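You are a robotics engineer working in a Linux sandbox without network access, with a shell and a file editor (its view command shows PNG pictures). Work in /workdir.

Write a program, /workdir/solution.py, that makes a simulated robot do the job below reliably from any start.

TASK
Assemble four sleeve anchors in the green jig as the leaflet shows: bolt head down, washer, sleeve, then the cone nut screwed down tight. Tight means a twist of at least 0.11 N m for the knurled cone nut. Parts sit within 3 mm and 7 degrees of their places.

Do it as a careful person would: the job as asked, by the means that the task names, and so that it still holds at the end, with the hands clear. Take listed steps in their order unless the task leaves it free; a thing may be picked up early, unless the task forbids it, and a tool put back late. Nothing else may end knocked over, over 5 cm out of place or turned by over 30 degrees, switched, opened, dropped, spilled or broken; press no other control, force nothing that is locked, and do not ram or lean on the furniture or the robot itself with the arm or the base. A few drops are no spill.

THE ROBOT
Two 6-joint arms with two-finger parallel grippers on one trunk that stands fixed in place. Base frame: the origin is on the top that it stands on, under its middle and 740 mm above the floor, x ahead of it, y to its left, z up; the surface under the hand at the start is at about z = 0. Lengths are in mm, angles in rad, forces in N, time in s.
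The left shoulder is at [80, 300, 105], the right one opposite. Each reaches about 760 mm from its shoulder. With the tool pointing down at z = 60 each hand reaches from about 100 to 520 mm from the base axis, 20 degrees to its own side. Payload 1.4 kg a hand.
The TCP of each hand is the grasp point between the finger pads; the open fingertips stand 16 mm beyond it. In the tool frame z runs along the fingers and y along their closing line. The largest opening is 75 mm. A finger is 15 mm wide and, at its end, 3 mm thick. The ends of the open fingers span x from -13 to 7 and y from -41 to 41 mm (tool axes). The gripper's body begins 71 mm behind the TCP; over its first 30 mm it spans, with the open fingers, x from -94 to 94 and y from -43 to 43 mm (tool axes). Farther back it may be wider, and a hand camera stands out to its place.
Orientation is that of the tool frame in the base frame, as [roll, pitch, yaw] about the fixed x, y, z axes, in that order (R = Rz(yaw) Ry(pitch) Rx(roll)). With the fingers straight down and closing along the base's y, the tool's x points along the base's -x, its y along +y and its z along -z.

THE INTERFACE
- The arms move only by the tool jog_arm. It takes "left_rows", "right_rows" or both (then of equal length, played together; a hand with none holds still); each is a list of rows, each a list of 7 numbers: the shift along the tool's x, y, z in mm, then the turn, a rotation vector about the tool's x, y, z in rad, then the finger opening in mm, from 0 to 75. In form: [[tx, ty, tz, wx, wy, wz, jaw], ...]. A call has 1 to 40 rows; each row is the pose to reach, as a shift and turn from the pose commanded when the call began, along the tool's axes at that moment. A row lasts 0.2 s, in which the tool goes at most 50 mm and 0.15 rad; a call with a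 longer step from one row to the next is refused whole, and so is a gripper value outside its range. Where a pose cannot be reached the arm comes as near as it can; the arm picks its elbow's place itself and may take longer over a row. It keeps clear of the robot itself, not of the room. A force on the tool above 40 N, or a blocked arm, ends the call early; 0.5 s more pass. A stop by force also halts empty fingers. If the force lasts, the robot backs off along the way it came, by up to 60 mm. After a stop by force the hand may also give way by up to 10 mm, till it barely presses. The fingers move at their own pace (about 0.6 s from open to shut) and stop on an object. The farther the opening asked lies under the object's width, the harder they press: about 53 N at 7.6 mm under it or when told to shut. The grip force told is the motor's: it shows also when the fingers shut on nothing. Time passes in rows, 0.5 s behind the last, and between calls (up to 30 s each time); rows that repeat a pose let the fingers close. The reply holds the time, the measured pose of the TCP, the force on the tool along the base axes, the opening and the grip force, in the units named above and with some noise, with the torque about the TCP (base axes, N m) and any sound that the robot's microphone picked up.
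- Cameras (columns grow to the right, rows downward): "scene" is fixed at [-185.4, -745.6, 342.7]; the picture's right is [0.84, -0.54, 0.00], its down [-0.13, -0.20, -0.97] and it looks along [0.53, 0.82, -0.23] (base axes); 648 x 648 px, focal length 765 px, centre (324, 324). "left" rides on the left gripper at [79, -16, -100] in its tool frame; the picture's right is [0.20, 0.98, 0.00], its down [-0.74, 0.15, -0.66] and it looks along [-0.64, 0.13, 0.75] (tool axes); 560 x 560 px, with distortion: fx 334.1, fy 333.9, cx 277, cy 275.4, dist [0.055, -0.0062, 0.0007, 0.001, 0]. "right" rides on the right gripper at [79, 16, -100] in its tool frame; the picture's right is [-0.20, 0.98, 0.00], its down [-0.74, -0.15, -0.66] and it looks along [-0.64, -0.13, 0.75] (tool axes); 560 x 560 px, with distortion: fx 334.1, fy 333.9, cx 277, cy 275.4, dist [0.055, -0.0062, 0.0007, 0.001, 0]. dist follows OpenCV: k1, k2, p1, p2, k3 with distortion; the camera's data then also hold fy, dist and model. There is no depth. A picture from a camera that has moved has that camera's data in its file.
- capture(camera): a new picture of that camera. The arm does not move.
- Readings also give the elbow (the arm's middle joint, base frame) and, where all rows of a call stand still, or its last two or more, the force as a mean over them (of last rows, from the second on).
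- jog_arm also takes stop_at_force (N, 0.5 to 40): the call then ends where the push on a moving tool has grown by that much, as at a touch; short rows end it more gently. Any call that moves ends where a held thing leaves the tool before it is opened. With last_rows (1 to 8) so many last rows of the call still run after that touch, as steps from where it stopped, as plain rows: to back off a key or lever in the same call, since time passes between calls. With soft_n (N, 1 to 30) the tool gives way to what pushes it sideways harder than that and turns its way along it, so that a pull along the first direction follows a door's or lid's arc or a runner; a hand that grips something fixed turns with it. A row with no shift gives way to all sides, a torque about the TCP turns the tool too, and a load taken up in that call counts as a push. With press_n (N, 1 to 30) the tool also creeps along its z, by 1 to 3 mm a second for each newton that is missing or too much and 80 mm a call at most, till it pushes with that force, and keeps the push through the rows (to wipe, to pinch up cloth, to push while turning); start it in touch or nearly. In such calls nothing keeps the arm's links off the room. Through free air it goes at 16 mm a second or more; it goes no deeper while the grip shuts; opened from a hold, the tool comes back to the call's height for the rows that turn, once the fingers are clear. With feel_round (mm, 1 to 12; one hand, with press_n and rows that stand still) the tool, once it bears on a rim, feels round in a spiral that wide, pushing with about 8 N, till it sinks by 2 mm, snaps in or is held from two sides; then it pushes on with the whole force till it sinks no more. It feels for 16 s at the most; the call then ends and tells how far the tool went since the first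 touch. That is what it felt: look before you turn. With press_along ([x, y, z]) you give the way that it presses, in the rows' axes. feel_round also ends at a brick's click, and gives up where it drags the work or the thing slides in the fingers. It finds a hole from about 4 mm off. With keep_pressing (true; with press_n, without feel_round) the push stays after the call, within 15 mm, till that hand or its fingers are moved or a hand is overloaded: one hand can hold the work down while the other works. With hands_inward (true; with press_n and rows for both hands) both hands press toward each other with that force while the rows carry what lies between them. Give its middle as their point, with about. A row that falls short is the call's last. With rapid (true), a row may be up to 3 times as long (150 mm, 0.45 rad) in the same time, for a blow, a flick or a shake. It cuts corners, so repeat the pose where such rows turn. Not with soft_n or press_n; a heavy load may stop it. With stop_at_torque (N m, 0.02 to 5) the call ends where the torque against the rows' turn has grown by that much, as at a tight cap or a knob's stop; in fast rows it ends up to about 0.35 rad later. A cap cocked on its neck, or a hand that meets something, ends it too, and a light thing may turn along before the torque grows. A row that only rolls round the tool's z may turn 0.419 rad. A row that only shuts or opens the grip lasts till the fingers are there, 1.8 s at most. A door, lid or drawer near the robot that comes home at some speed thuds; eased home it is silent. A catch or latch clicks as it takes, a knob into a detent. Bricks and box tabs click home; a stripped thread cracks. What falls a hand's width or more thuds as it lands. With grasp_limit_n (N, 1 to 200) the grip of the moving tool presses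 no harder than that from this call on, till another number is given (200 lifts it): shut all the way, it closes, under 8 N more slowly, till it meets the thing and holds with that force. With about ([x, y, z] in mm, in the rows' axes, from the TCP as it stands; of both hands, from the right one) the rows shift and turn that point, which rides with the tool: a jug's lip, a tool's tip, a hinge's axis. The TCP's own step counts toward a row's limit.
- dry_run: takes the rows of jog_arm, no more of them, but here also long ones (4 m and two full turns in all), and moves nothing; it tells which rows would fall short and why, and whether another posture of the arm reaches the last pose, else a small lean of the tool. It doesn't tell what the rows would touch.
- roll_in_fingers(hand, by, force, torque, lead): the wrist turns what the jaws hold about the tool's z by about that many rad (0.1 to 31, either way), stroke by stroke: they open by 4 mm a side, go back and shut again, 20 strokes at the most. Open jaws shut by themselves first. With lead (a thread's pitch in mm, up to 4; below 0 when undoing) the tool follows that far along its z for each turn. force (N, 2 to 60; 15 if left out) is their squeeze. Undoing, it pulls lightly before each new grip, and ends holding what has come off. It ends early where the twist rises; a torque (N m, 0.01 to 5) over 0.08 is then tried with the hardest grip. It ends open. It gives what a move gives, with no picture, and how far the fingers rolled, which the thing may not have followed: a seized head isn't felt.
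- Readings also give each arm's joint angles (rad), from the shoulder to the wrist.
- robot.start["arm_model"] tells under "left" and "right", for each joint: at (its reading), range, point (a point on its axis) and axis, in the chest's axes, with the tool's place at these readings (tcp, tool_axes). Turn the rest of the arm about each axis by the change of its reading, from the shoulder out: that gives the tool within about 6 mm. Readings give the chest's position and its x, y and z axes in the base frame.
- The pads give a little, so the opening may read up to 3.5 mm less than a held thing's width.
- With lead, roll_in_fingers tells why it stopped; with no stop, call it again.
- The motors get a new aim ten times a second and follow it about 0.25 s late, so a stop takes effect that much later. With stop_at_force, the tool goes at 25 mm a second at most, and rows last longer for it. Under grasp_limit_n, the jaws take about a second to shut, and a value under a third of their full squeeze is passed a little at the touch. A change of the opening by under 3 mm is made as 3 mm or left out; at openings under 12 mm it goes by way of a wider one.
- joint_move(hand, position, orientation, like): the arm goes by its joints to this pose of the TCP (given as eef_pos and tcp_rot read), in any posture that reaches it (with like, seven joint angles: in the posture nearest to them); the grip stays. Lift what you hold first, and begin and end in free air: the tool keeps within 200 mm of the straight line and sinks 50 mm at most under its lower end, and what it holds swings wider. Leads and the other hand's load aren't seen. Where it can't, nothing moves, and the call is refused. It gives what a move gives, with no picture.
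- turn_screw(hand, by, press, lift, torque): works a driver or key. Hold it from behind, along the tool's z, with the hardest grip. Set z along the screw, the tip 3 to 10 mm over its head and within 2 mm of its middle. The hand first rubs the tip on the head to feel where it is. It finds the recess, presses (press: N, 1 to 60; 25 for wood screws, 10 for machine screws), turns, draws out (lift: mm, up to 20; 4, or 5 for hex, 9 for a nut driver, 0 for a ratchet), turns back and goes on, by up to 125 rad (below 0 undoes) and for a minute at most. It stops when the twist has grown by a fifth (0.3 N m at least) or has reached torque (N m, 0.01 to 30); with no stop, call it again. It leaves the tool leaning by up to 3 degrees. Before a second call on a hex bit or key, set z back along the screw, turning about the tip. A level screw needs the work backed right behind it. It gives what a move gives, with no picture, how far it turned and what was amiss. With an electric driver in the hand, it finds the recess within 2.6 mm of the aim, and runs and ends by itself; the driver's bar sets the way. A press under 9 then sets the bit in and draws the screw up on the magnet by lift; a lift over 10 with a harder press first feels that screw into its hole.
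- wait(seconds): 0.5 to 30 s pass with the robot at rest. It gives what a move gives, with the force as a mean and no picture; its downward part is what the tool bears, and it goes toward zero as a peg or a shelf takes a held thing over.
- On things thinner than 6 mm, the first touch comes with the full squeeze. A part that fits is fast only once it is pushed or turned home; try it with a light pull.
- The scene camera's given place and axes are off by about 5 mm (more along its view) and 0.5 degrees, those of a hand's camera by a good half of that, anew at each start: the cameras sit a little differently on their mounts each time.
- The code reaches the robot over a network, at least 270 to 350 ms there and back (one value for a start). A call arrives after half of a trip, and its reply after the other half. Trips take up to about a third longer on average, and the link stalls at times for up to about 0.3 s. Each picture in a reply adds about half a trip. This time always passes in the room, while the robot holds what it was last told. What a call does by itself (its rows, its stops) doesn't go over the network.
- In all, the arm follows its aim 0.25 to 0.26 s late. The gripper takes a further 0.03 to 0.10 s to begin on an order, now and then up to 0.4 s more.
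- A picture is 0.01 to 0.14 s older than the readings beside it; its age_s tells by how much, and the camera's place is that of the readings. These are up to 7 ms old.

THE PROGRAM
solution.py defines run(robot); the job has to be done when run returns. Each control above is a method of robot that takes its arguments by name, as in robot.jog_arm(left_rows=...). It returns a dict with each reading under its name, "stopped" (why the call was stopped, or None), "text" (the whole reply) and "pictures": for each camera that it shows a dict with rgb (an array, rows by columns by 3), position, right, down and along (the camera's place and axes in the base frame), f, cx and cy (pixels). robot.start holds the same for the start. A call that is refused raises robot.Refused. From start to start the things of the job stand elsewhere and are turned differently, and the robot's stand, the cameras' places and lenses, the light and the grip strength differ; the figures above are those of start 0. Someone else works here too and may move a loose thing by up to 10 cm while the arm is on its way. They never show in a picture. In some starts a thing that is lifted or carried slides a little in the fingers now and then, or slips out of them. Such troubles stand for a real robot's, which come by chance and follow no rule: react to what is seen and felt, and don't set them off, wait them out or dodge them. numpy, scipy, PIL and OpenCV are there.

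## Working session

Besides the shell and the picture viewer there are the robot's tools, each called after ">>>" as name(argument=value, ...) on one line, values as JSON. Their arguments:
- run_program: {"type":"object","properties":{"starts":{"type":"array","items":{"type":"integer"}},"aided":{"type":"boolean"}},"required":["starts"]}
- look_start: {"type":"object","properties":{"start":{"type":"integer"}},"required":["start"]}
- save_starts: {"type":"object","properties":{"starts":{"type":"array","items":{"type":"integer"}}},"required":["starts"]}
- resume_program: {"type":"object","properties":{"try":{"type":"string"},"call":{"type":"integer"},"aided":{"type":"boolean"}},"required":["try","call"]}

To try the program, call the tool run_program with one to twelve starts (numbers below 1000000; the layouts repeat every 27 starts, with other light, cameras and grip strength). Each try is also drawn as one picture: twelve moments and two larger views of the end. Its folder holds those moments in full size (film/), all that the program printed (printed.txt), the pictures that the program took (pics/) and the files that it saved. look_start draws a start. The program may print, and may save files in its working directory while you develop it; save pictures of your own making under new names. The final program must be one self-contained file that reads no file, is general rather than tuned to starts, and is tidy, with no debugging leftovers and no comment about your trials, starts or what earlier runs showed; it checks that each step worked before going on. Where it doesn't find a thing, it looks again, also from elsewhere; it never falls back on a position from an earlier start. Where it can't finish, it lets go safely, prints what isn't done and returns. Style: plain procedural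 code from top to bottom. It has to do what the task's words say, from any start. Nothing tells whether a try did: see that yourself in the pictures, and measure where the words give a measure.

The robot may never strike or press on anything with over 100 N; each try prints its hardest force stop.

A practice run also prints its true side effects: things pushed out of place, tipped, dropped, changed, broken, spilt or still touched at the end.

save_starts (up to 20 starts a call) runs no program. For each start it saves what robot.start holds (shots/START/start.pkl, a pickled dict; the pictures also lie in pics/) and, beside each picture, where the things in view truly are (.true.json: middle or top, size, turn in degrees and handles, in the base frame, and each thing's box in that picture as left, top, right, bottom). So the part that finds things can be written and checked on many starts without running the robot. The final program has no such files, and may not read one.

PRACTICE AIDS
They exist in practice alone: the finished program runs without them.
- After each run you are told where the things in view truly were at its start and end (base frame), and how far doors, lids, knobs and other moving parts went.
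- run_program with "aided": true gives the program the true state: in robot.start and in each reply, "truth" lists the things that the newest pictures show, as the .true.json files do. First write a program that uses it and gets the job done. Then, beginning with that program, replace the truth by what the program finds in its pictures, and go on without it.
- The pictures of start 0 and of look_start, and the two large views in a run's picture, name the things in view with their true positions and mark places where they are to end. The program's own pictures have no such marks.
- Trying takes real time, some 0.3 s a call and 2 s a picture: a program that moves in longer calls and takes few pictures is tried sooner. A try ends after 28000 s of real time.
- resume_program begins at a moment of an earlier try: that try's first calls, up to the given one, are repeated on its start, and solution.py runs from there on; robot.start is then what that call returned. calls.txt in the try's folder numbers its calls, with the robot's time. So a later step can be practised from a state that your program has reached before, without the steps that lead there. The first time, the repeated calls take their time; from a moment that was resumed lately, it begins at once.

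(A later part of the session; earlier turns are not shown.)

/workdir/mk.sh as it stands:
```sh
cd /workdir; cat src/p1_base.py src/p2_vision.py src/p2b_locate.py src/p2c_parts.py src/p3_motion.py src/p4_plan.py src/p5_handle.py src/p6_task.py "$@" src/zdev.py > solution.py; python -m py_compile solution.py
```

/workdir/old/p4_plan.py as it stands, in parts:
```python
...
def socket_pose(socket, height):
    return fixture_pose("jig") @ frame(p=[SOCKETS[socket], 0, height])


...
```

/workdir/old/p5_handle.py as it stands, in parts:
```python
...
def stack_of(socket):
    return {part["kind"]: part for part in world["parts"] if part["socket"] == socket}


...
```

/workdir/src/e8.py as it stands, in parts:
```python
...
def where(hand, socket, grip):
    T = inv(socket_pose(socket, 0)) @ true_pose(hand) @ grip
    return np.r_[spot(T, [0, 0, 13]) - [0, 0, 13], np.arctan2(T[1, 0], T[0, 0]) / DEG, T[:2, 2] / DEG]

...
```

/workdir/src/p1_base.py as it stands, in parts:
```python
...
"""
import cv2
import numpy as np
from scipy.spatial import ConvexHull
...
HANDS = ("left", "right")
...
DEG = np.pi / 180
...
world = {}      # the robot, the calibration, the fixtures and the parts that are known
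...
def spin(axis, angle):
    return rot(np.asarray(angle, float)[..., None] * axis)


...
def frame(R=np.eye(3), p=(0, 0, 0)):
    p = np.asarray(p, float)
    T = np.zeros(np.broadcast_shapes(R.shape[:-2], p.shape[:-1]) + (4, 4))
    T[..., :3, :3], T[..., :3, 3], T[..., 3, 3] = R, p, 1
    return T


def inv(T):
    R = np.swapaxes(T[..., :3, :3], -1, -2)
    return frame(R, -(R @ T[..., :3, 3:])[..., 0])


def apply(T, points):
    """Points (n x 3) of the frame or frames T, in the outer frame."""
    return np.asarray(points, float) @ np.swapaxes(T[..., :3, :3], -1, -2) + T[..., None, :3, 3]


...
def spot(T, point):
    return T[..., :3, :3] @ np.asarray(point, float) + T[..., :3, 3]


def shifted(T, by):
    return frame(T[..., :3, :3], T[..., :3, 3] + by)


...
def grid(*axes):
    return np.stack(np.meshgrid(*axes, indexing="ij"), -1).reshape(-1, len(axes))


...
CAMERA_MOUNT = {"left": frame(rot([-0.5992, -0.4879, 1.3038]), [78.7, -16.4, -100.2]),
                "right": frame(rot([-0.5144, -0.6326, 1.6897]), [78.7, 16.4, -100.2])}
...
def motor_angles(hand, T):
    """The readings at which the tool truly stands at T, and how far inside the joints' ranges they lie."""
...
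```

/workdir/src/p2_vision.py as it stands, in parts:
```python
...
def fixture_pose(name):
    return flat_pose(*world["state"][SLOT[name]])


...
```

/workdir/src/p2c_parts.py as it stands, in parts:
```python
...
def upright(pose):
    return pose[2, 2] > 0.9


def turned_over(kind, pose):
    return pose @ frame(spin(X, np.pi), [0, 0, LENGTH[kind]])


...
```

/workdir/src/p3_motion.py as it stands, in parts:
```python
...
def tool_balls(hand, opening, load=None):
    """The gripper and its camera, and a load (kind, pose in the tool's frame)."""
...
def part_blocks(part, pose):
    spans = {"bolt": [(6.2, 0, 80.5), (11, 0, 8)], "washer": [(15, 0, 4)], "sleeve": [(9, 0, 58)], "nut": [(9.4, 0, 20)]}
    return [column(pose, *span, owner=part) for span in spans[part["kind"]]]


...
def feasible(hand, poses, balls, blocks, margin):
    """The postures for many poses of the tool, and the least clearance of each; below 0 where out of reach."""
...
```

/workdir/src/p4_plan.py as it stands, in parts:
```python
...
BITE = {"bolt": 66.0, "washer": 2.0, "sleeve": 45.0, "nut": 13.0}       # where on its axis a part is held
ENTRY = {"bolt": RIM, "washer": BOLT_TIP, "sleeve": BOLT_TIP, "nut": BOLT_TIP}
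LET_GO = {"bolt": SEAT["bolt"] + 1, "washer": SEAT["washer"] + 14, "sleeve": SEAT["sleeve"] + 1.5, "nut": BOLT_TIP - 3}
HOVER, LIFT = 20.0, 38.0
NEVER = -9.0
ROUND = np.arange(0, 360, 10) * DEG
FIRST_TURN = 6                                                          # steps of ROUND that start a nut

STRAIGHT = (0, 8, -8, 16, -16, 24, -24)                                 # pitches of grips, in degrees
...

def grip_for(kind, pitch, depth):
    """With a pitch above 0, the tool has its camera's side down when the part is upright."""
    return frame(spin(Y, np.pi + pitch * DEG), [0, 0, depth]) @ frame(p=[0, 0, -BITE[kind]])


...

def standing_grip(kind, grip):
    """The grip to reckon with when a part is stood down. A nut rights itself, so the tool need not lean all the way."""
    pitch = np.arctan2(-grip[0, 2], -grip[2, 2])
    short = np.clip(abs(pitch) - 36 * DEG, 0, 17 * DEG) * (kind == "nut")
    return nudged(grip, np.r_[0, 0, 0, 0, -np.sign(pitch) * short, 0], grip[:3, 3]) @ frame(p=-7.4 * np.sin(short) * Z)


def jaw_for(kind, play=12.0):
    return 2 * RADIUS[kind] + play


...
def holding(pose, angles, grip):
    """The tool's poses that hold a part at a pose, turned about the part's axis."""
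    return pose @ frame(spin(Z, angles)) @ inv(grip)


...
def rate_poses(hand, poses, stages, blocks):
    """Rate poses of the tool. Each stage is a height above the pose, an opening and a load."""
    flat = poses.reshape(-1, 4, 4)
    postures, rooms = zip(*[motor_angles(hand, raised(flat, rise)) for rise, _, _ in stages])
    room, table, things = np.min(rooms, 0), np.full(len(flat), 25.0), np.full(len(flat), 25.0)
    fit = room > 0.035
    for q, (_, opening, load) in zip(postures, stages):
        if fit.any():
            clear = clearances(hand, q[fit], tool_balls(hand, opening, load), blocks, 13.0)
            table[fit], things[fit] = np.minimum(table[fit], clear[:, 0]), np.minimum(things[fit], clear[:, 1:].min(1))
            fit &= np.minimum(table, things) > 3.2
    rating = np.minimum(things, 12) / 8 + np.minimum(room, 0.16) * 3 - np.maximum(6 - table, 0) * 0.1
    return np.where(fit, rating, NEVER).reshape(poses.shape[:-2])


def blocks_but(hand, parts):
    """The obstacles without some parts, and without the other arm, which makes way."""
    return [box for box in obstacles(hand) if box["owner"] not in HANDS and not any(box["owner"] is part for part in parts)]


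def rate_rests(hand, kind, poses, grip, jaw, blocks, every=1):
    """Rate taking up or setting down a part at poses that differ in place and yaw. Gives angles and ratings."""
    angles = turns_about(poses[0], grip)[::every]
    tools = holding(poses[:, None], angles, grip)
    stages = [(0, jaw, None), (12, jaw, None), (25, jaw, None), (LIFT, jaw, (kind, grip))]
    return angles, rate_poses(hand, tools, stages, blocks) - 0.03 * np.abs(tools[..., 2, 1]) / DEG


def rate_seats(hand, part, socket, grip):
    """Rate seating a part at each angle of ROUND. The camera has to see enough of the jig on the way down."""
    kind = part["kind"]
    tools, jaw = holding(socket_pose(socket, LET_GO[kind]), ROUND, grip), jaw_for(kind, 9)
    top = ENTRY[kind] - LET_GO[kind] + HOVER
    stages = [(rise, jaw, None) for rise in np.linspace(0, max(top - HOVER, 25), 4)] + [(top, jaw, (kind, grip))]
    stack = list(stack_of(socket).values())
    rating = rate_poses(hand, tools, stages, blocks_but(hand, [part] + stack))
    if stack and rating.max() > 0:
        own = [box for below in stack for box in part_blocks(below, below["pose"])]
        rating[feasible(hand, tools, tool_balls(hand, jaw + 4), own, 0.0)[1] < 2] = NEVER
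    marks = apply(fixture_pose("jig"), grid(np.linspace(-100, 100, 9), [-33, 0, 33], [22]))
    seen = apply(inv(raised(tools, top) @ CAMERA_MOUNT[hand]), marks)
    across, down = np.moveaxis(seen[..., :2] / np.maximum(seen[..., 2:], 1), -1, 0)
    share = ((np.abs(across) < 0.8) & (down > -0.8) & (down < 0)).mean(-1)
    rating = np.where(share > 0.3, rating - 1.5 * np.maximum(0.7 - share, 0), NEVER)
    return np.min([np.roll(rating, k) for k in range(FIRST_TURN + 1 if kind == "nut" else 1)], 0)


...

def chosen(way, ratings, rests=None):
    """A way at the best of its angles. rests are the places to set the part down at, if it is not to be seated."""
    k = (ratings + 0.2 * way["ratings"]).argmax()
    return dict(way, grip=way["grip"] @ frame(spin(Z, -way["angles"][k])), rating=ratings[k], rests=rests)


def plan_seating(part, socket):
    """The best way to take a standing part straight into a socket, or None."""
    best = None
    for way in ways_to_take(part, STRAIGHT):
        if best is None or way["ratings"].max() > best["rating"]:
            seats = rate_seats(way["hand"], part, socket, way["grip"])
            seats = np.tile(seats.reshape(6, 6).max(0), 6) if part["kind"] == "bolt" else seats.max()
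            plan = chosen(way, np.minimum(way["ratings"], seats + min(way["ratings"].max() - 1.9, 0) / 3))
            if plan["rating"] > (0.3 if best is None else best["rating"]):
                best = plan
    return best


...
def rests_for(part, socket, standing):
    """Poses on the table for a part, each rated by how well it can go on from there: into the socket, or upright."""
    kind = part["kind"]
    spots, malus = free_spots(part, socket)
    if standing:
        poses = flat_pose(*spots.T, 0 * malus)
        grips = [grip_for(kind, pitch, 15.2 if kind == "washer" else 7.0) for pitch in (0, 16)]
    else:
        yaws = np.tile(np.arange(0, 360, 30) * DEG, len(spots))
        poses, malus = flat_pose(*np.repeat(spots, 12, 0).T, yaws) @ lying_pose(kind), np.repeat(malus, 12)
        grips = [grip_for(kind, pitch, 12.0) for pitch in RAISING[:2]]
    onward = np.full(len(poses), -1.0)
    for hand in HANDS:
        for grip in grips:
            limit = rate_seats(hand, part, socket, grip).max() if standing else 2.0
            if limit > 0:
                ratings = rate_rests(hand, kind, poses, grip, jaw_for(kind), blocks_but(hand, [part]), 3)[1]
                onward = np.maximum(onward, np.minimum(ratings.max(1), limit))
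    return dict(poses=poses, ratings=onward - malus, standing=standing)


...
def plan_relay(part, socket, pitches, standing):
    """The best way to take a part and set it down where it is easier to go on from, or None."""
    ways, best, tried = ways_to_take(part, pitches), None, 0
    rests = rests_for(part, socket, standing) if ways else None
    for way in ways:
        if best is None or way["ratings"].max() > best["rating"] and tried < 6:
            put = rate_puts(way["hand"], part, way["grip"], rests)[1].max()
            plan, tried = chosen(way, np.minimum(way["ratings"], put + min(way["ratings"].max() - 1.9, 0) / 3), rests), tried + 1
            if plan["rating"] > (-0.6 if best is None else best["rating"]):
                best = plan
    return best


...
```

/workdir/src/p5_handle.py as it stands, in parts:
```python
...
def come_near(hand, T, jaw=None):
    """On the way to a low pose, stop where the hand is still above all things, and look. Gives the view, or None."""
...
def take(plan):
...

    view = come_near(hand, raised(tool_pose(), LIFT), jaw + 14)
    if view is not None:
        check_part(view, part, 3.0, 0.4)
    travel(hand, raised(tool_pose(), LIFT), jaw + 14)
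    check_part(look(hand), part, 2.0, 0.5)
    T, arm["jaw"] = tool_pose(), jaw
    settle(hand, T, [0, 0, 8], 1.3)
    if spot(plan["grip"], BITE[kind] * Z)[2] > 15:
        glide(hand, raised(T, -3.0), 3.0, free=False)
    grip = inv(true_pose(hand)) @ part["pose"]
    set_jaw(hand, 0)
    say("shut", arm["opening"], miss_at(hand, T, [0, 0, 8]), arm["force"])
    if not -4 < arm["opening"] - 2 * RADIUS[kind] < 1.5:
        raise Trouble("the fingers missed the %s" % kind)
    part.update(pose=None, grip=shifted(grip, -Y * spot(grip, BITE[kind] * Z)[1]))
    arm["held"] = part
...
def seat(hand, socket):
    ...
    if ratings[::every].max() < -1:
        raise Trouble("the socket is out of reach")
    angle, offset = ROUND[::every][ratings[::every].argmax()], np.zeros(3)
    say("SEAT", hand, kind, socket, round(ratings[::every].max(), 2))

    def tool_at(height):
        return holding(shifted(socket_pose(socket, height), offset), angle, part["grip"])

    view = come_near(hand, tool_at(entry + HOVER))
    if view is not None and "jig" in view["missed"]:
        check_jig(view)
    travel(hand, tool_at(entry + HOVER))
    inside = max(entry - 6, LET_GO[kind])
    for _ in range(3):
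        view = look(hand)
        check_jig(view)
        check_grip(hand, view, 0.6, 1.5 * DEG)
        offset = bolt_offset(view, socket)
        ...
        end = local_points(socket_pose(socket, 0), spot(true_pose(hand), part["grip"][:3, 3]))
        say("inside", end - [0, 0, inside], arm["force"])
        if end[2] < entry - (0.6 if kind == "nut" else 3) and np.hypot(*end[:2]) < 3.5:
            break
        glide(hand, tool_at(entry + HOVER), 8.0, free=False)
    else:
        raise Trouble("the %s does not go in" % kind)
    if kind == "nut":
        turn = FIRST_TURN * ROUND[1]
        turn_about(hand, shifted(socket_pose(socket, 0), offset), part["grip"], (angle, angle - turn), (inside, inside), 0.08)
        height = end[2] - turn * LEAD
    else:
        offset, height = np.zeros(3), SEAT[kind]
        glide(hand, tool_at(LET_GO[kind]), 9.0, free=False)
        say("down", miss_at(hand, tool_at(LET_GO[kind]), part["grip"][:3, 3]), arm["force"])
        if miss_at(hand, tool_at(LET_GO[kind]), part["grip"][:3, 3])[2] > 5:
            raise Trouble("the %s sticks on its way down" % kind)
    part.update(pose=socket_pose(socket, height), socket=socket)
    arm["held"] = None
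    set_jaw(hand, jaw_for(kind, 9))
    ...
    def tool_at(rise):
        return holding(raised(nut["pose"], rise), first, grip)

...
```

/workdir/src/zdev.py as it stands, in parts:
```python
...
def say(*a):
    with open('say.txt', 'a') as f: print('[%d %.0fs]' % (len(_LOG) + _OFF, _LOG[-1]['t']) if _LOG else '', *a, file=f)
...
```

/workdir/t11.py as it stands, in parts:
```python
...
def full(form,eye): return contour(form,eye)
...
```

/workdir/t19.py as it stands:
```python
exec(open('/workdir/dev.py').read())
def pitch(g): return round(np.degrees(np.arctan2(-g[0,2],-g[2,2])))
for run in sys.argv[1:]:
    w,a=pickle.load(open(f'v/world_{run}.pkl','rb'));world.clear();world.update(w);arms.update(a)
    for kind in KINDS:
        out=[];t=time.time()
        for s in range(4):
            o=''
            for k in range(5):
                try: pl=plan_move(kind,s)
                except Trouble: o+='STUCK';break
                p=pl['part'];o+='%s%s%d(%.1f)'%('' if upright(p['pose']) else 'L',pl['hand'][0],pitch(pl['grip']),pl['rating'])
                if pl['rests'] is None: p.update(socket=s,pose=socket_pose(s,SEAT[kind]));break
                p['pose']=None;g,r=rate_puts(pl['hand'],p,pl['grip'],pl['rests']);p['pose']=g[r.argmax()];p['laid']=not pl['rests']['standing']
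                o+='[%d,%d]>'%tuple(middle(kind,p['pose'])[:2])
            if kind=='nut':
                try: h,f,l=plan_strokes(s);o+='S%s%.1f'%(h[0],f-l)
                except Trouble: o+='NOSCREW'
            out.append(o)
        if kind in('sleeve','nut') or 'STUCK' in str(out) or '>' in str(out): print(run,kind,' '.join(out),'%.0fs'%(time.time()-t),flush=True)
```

View /workdir/v/m.png

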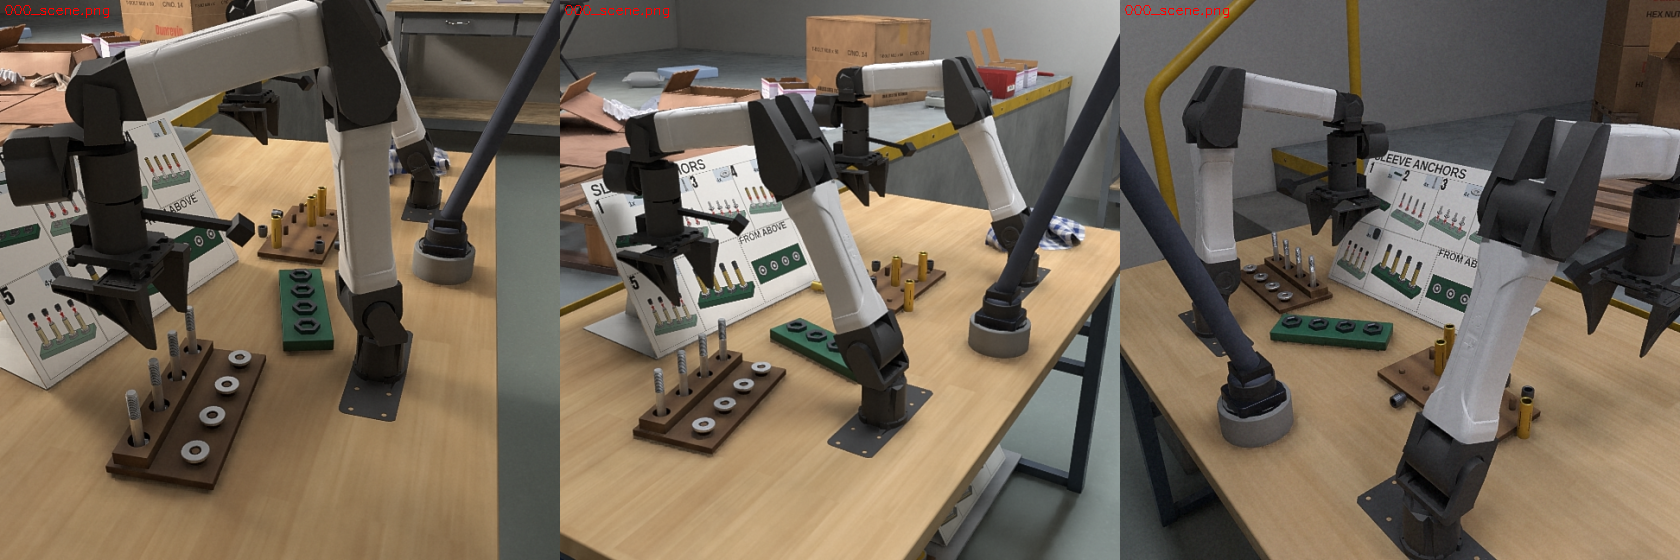

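```bash
cd /workdir; python - <<'E'
s=open('src/p4_plan.py').read()
s=s.replace('''HOVER, LIFT = 20.0, 38.0
''','''HOVERS, LIFT = (20.0, 10.0), 38.0                                       # how high to stop over the jig, and over a part
''')
s=s.replace('''FIRST_TURN = 6                                                          # steps of ROUND that start a nut
''','')
old=s[s.index('def grip_for(kind, pitch, depth):'):s.index('def standing_grip')]
new='''def grip_for(kind, pitch, depth, lower=0.0):
    """With a pitch above 0, the tool has its camera's side down when the part is upright."""
    return frame(spin(Y, np.pi + pitch * DEG), [0, 0, depth]) @ frame(p=[0, 0, lower - BITE[kind]])


def grips_for(kind, pitches):
    """Grips at some pitches, each with a malus. A sleeve may be held low, for a socket that the arm can't get high above."""
    straight_on = abs(pitches[0]) < 45
    depths = (10.0, 12.5, 15.2) if kind == "washer" else (7.0, 10.5, 12.5) if straight_on else (10.5, 12.0, 13.0)
    choices = [(depth, 0.0) for depth in depths] + [(7.0, 22.0)] * (kind == "sleeve" and straight_on)
    return [(grip_for(kind, pitch, depth, lower), 0.012 * abs(abs(pitch) - abs(pitches[0])) + 0.06 * (depth - depths[0]) + lower / 60)
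            for pitch in pitches for depth, lower in choices]


'''
s=s.replace(old,new)
s=s.replace("fit &= np.minimum(table, things) > 3.2","fit &= (table > 3.2) & (things > 2.0)")
old=s[s.index('def rate_seats('):s.index('def chosen(')]
new='''def rate_round(hand, part, socket, grip, rises, load=None):
    """Rate the tool at each angle of ROUND about a socket, at some heights above where it lets a part go."""
    kind, stack = part["kind"], [below for below in stack_of(socket).values() if below is not part]
    tools, jaw = holding(socket_pose(socket, LET_GO[kind]), ROUND, grip), jaw_for(kind, 9)
    ratings = rate_poses(hand, tools, [(rise, jaw, load) for rise in rises], blocks_but(hand, [part] + stack))
    if stack and ratings.max() > 0 and load is None:
        own = [box for below in stack for box in part_blocks(below, below["pose"])]
        ratings[feasible(hand, tools, tool_balls(hand, jaw + 4), own, 0.0)[1] < 2] = NEVER
    return ratings


def rate_seats(hand, part, socket, grip):
    """Rate seating a part at each angle of ROUND. The camera has to see enough of the jig, and a nut needs room to turn."""
    kind, top = part["kind"], ENTRY[part["kind"]] - LET_GO[part["kind"]]
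    ratings = rate_round(hand, part, socket, grip, np.linspace(0, top, int(top / 20) + 2))
    if ratings.max() < 0:
        return ratings
    ratings = np.min([np.roll(ratings, k) for k in range(4 if kind == "nut" else 1)], 0)
    high, low = (rate_round(hand, part, socket, grip, [top + hover], (kind, grip)) for hover in HOVERS)
    cameras = holding(socket_pose(socket, ENTRY[kind] + HOVERS[0]), ROUND, grip) @ CAMERA_MOUNT[hand]
    seen = apply(inv(cameras), apply(fixture_pose("jig"), grid(np.linspace(-100, 100, 9), [-33, 0, 33], [22])))
    across, down = np.moveaxis(seen[..., :2] / np.maximum(seen[..., 2:], 1), -1, 0)
    share = ((np.abs(across) < 0.8) & (down > -0.8) & (down < 0)).mean(-1)
    return np.where(share > 0.25, np.minimum(ratings, np.maximum(high, low - 0.3)) - 1.5 * np.maximum(0.7 - share, 0), NEVER)


def ways_to_take(part, pitches):
    """The ways to take a part with grips at some pitches, the best first. Where it is crowded, it may be held off centre."""
    kind, pose, ways = part["kind"], part["pose"], []
    poses = [pose, turned_over(kind, pose)] if kind == "sleeve" and not upright(pose) else [pose]
    blocks = {hand: blocks_but(hand, [part]) for hand in HANDS}
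    for aside in (0.0, 3.0, -3.0):
        for hand, pose, (grip, malus) in product(HANDS, poses, grips_for(kind, pitches)):
            grip = shifted(grip, aside * X)
            for jaw, tight in ((jaw_for(kind), 0.0), (jaw_for(kind, 6.5), 0.35)):
                angles, (ratings,) = rate_rests(hand, kind, pose[None], grip, jaw, blocks[hand])
                if ratings.max() > -1:
                    ratings += world["random"].normal(size=len(angles)) * 0.08 * world["troubles"] - malus - tight - abs(aside) / 15
                    ways.append(dict(part=part, pose=pose, hand=hand, grip=grip, jaw=jaw, angles=angles, ratings=ratings))
                if ratings.max() > 1.2 - malus:
                    break
        if any(way["ratings"].max() > 0.9 for way in ways):
            break
    return sorted(ways, key=lambda way: -way["ratings"].max())


'''
s=s.replace(old,new)
s=s.replace('''        grips = [grip_for(kind, pitch, 15.2 if kind == "washer" else 7.0) for pitch in (0, 16)]
''','''        grips = [grip_for(kind, pitch, 15.2 if kind == "washer" else 7.0, 22.0 * (kind == "sleeve")) for pitch in (0, 8, 16)]
''')
s=s.replace('if plan["rating"] > (0.3 if best is None else best["rating"]):','if plan["rating"] > (-0.5 if best is None else best["rating"]):')
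s=s.replace('if plan["rating"] > (-0.6 if best is None else best["rating"]):','if plan["rating"] > (-1.2 if best is None else best["rating"]):')
s=s.replace('onward = np.full(len(poses), -1.0)','onward = np.full(len(poses), -2.0)')
open('src/p4_plan.py','w').write(s)
s=open('src/p1_base.py').read()
s=s.replace('import cv2\n','from itertools import product\n\nimport cv2\n',1)
open('src/p1_base.py','w').write(s)

s=open('src/p5_handle.py').read()
s=s.replace('''    if spot(plan["grip"], BITE[kind] * Z)[2] > 15:''','''    if kind == "washer" and spot(plan["grip"], BITE[kind] * Z)[2] > 15:''')
s=s.replace('''    view = come_near(hand, tool_at(entry + HOVER))
''','''    hover = entry + HOVERS[int(motor_angles(hand, tool_at(entry + HOVERS[0]))[1] < 0.03)]
    view = come_near(hand, tool_at(hover))
''')
s=s.replace('entry + HOVER)','hover)')
s=s.replace('''        turn = FIRST_TURN * ROUND[1]
''','''        fit = np.roll(rate_round(hand, part, socket, part["grip"], [0]) > 0.6, -round(angle / ROUND[1]))[::-1]
        turn = ROUND[max(np.argmin(np.r_[fit[:12], False]), 3)]
''')
s=s.replace('''(angle, angle - turn), (inside, inside), 0.08)
''','''(angle, angle - turn), (inside, inside), 0.08)
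        say("first turn", round(turn, 2))
''')
open('src/p5_handle.py','w').write(s)
E
export OMP_NUM_THREADS=1;  (python t19.py 0 1 4 8 9 10 > /tmp/a & python t19.py 5 6 7 11 15 22 >/tmp/b; wait); cat /tmp/a /tmp/b; bash mk.sh
```

```text
0 sleeve r16(1.8) r16(1.8) r16(1.8) r24(1.7) 1s
0 nut r8(1.4)Sl4.4 r16(1.3)Sl4.4 r8(0.5)Sl4.3 Lr90(1.9)[290,-60]>Ll-55(1.8)[280,-20]>l0(1.9)Sl4.2 7s
1 sleeve l-8(1.8) r-16(1.7) r-24(1.6) r0(2.0)[290,50]>l8(1.9) 3s
1 nut l0(1.6)Sl4.3 r16(1.3)Sl4.3 Ll-55(1.8)[280,50]>l0(2.0)Sl4.4 Lr90(1.9)[290,50]>Lr-55(1.8)[320,130]>l0(2.0)Sl4.3 5s
4 sleeve l8(1.9) l24(1.7) Lr-55(1.6)[360,-50]>l16(1.8) Lr-55(1.8)[350,-30]>l8(1.9) 4s
4 nut l0(1.6)Sl4.3 l0(1.6)Sl4.3 r0(2.0)[300,50]>l0(2.0)Sl4.3 r0(1.6)[290,50]>l0(2.0)Sl4.3 6s
8 sleeve l8(1.8) l8(1.9) Lr-55(1.7)[370,-70]>l-16(1.8) STUCK 2s
8 nut l0(1.5)Sl4.5 l0(1.6)Sl4.5 l0(1.5)Sl4.4 l0(1.5)Sl4.3 2s
9 sleeve r16(1.8) r16(1.8) r16(1.8) Ll-55(1.7)[310,-20]>l8(1.8) 3s
9 nut r0(1.5)Sr3.6 r0(1.6)Sl4.2 Ll-55(1.8)[230,-40]>l0(2.0)Sl4.2 Lr90(1.9)[290,-40]>Lr-55(1.8)[270,-60]>l0(1.9)Sl4.2 6s
10 bolt l0(2.0) l0(2.0) l0(2.0) STUCK 1s
10 washer l0(1.7) l0(1.7) STUCK STUCK 1s
10 sleeve l8(1.8) l8(1.9) l8(1.9) Lr-55(1.8)[390,0]>l-8(1.8) 3s
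10 nut l0(1.6)Sl4.5 l0(1.6)Sl4.4 l8(1.7)Sl4.3 Lr56(1.7)[380,0]>l0(1.9)Sl4.2 3s
5 sleeve r-8(1.8) r16(1.8) r-24(1.7) r-24(1.4) 2s
5 nut r0(1.6)Sr4.3 r0(1.5)Sl4.2 Lr56(1.7)[280,-40]>l0(2.0)Sl4.2 r24(0.4)Sl4.3 12s
6 sleeve l24(1.7) l24(1.7) r24(1.7) Lr56(1.6)[340,-310]>r16(1.7) 3s
6 nut l0(1.5)Sl4.3 r0(1.6)[180,30]>l8(1.8)Sl4.3 Lr-55(1.7)[170,-90]>l8(1.8)Sl4.2 Ll120(1.5)[390,-120]>Lr-55(1.8)[390,-120]>r16(1.7)Sl4.2 7s
7 sleeve l16(1.8) l16(1.8) r0(2.0)[270,40]>l8(1.8) Lr56(1.7)[310,70]>l-16(1.8) 5s
7 nut l0(1.6)Sl4.4 l0(1.6)Sl4.4 r0(1.6)[280,70]>l0(1.9)Sl4.3 Ll104(1.7)[340,40]>Lr-55(1.8)[280,50]>l0(1.9)Sl4.3 6s
11 sleeve l8(1.4) l16(1.8) l-24(1.7) Lr-55(1.7)[140,-100]>l8(1.8) 3s
11 nut l8(1.4)Sl1.5 l8(1.9)Sl4.5 Ll-60(1.3)[120,100]>l0(1.9)Sl4.4 Lr68(1.4)[370,-20]>l8(1.8)Sl4.3 4s
15 sleeve r8(1.9) r8(1.9) r8(1.9) Lr61(1.7)[360,-240]>r8(1.9) 3s
15 nut r0(1.6)Sr4.3 r0(1.6)Sr4.2 r0(1.6)Sr4.2 Lr68(1.6)[360,-250]>r0(2.0)Sr4.2 3s
22 sleeve r16(1.8) r24(1.7) r-24(1.6) Ll-55(1.7)[160,180]>l8(1.9) 3s
22 nut l0(1.6)Sl4.3 l16(1.2)Sl4.3 Lr90(1.9)[290,50]>Ll-55(1.8)[360,140]>l0(2.0)Sl4.3 Ll104(1.7)[310,50]>Ll-55(1.8)[350,120]>l0(2.0)Sl4.3 8s
```

```bash
cd /workdir; ls; wc -l src/*.py; tail -3 /tmp/mon.txt
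```

```text
__pycache__
dev.py
fake.py
mk.sh
mkres.py
mont.py
old
pics
runs
shots
solution.py
src
start0
summ.py
t1.py
t10.py
t11.py
t12.py
t13.py
t14.py
t15.py
t16.py
t17.py
t18.py
t19.py
t2.py
t20.py
t3.py
t4.py
t5.py
t6.py
t7.py
t8.py
t9.py
t9b.py
v
     3 src/_res.py
    35 src/e2.py
    47 src/e3.py
    23 src/e4.py
    15 src/e5.py
    16 src/e6.py
    79 src/e7.py
    69 src/e8.py
    26 src/exp_base.py
    46 src/kin.py
   229 src/p1_base.py
   326 src/p2_vision.py
   253 src/p2b_locate.py
   247 src/p2c_parts.py
   292 src/p3_motion.py
   245 src/p4_plan.py
   280 src/p5_handle.py
   192 src/p6_task.py
    52 src/vis0.py
    36 src/zdev.py
  2511 total
23:51:58 338 1 1.29
23:52:58 348 1 0.51
23:53:58 432 3 1.24
```

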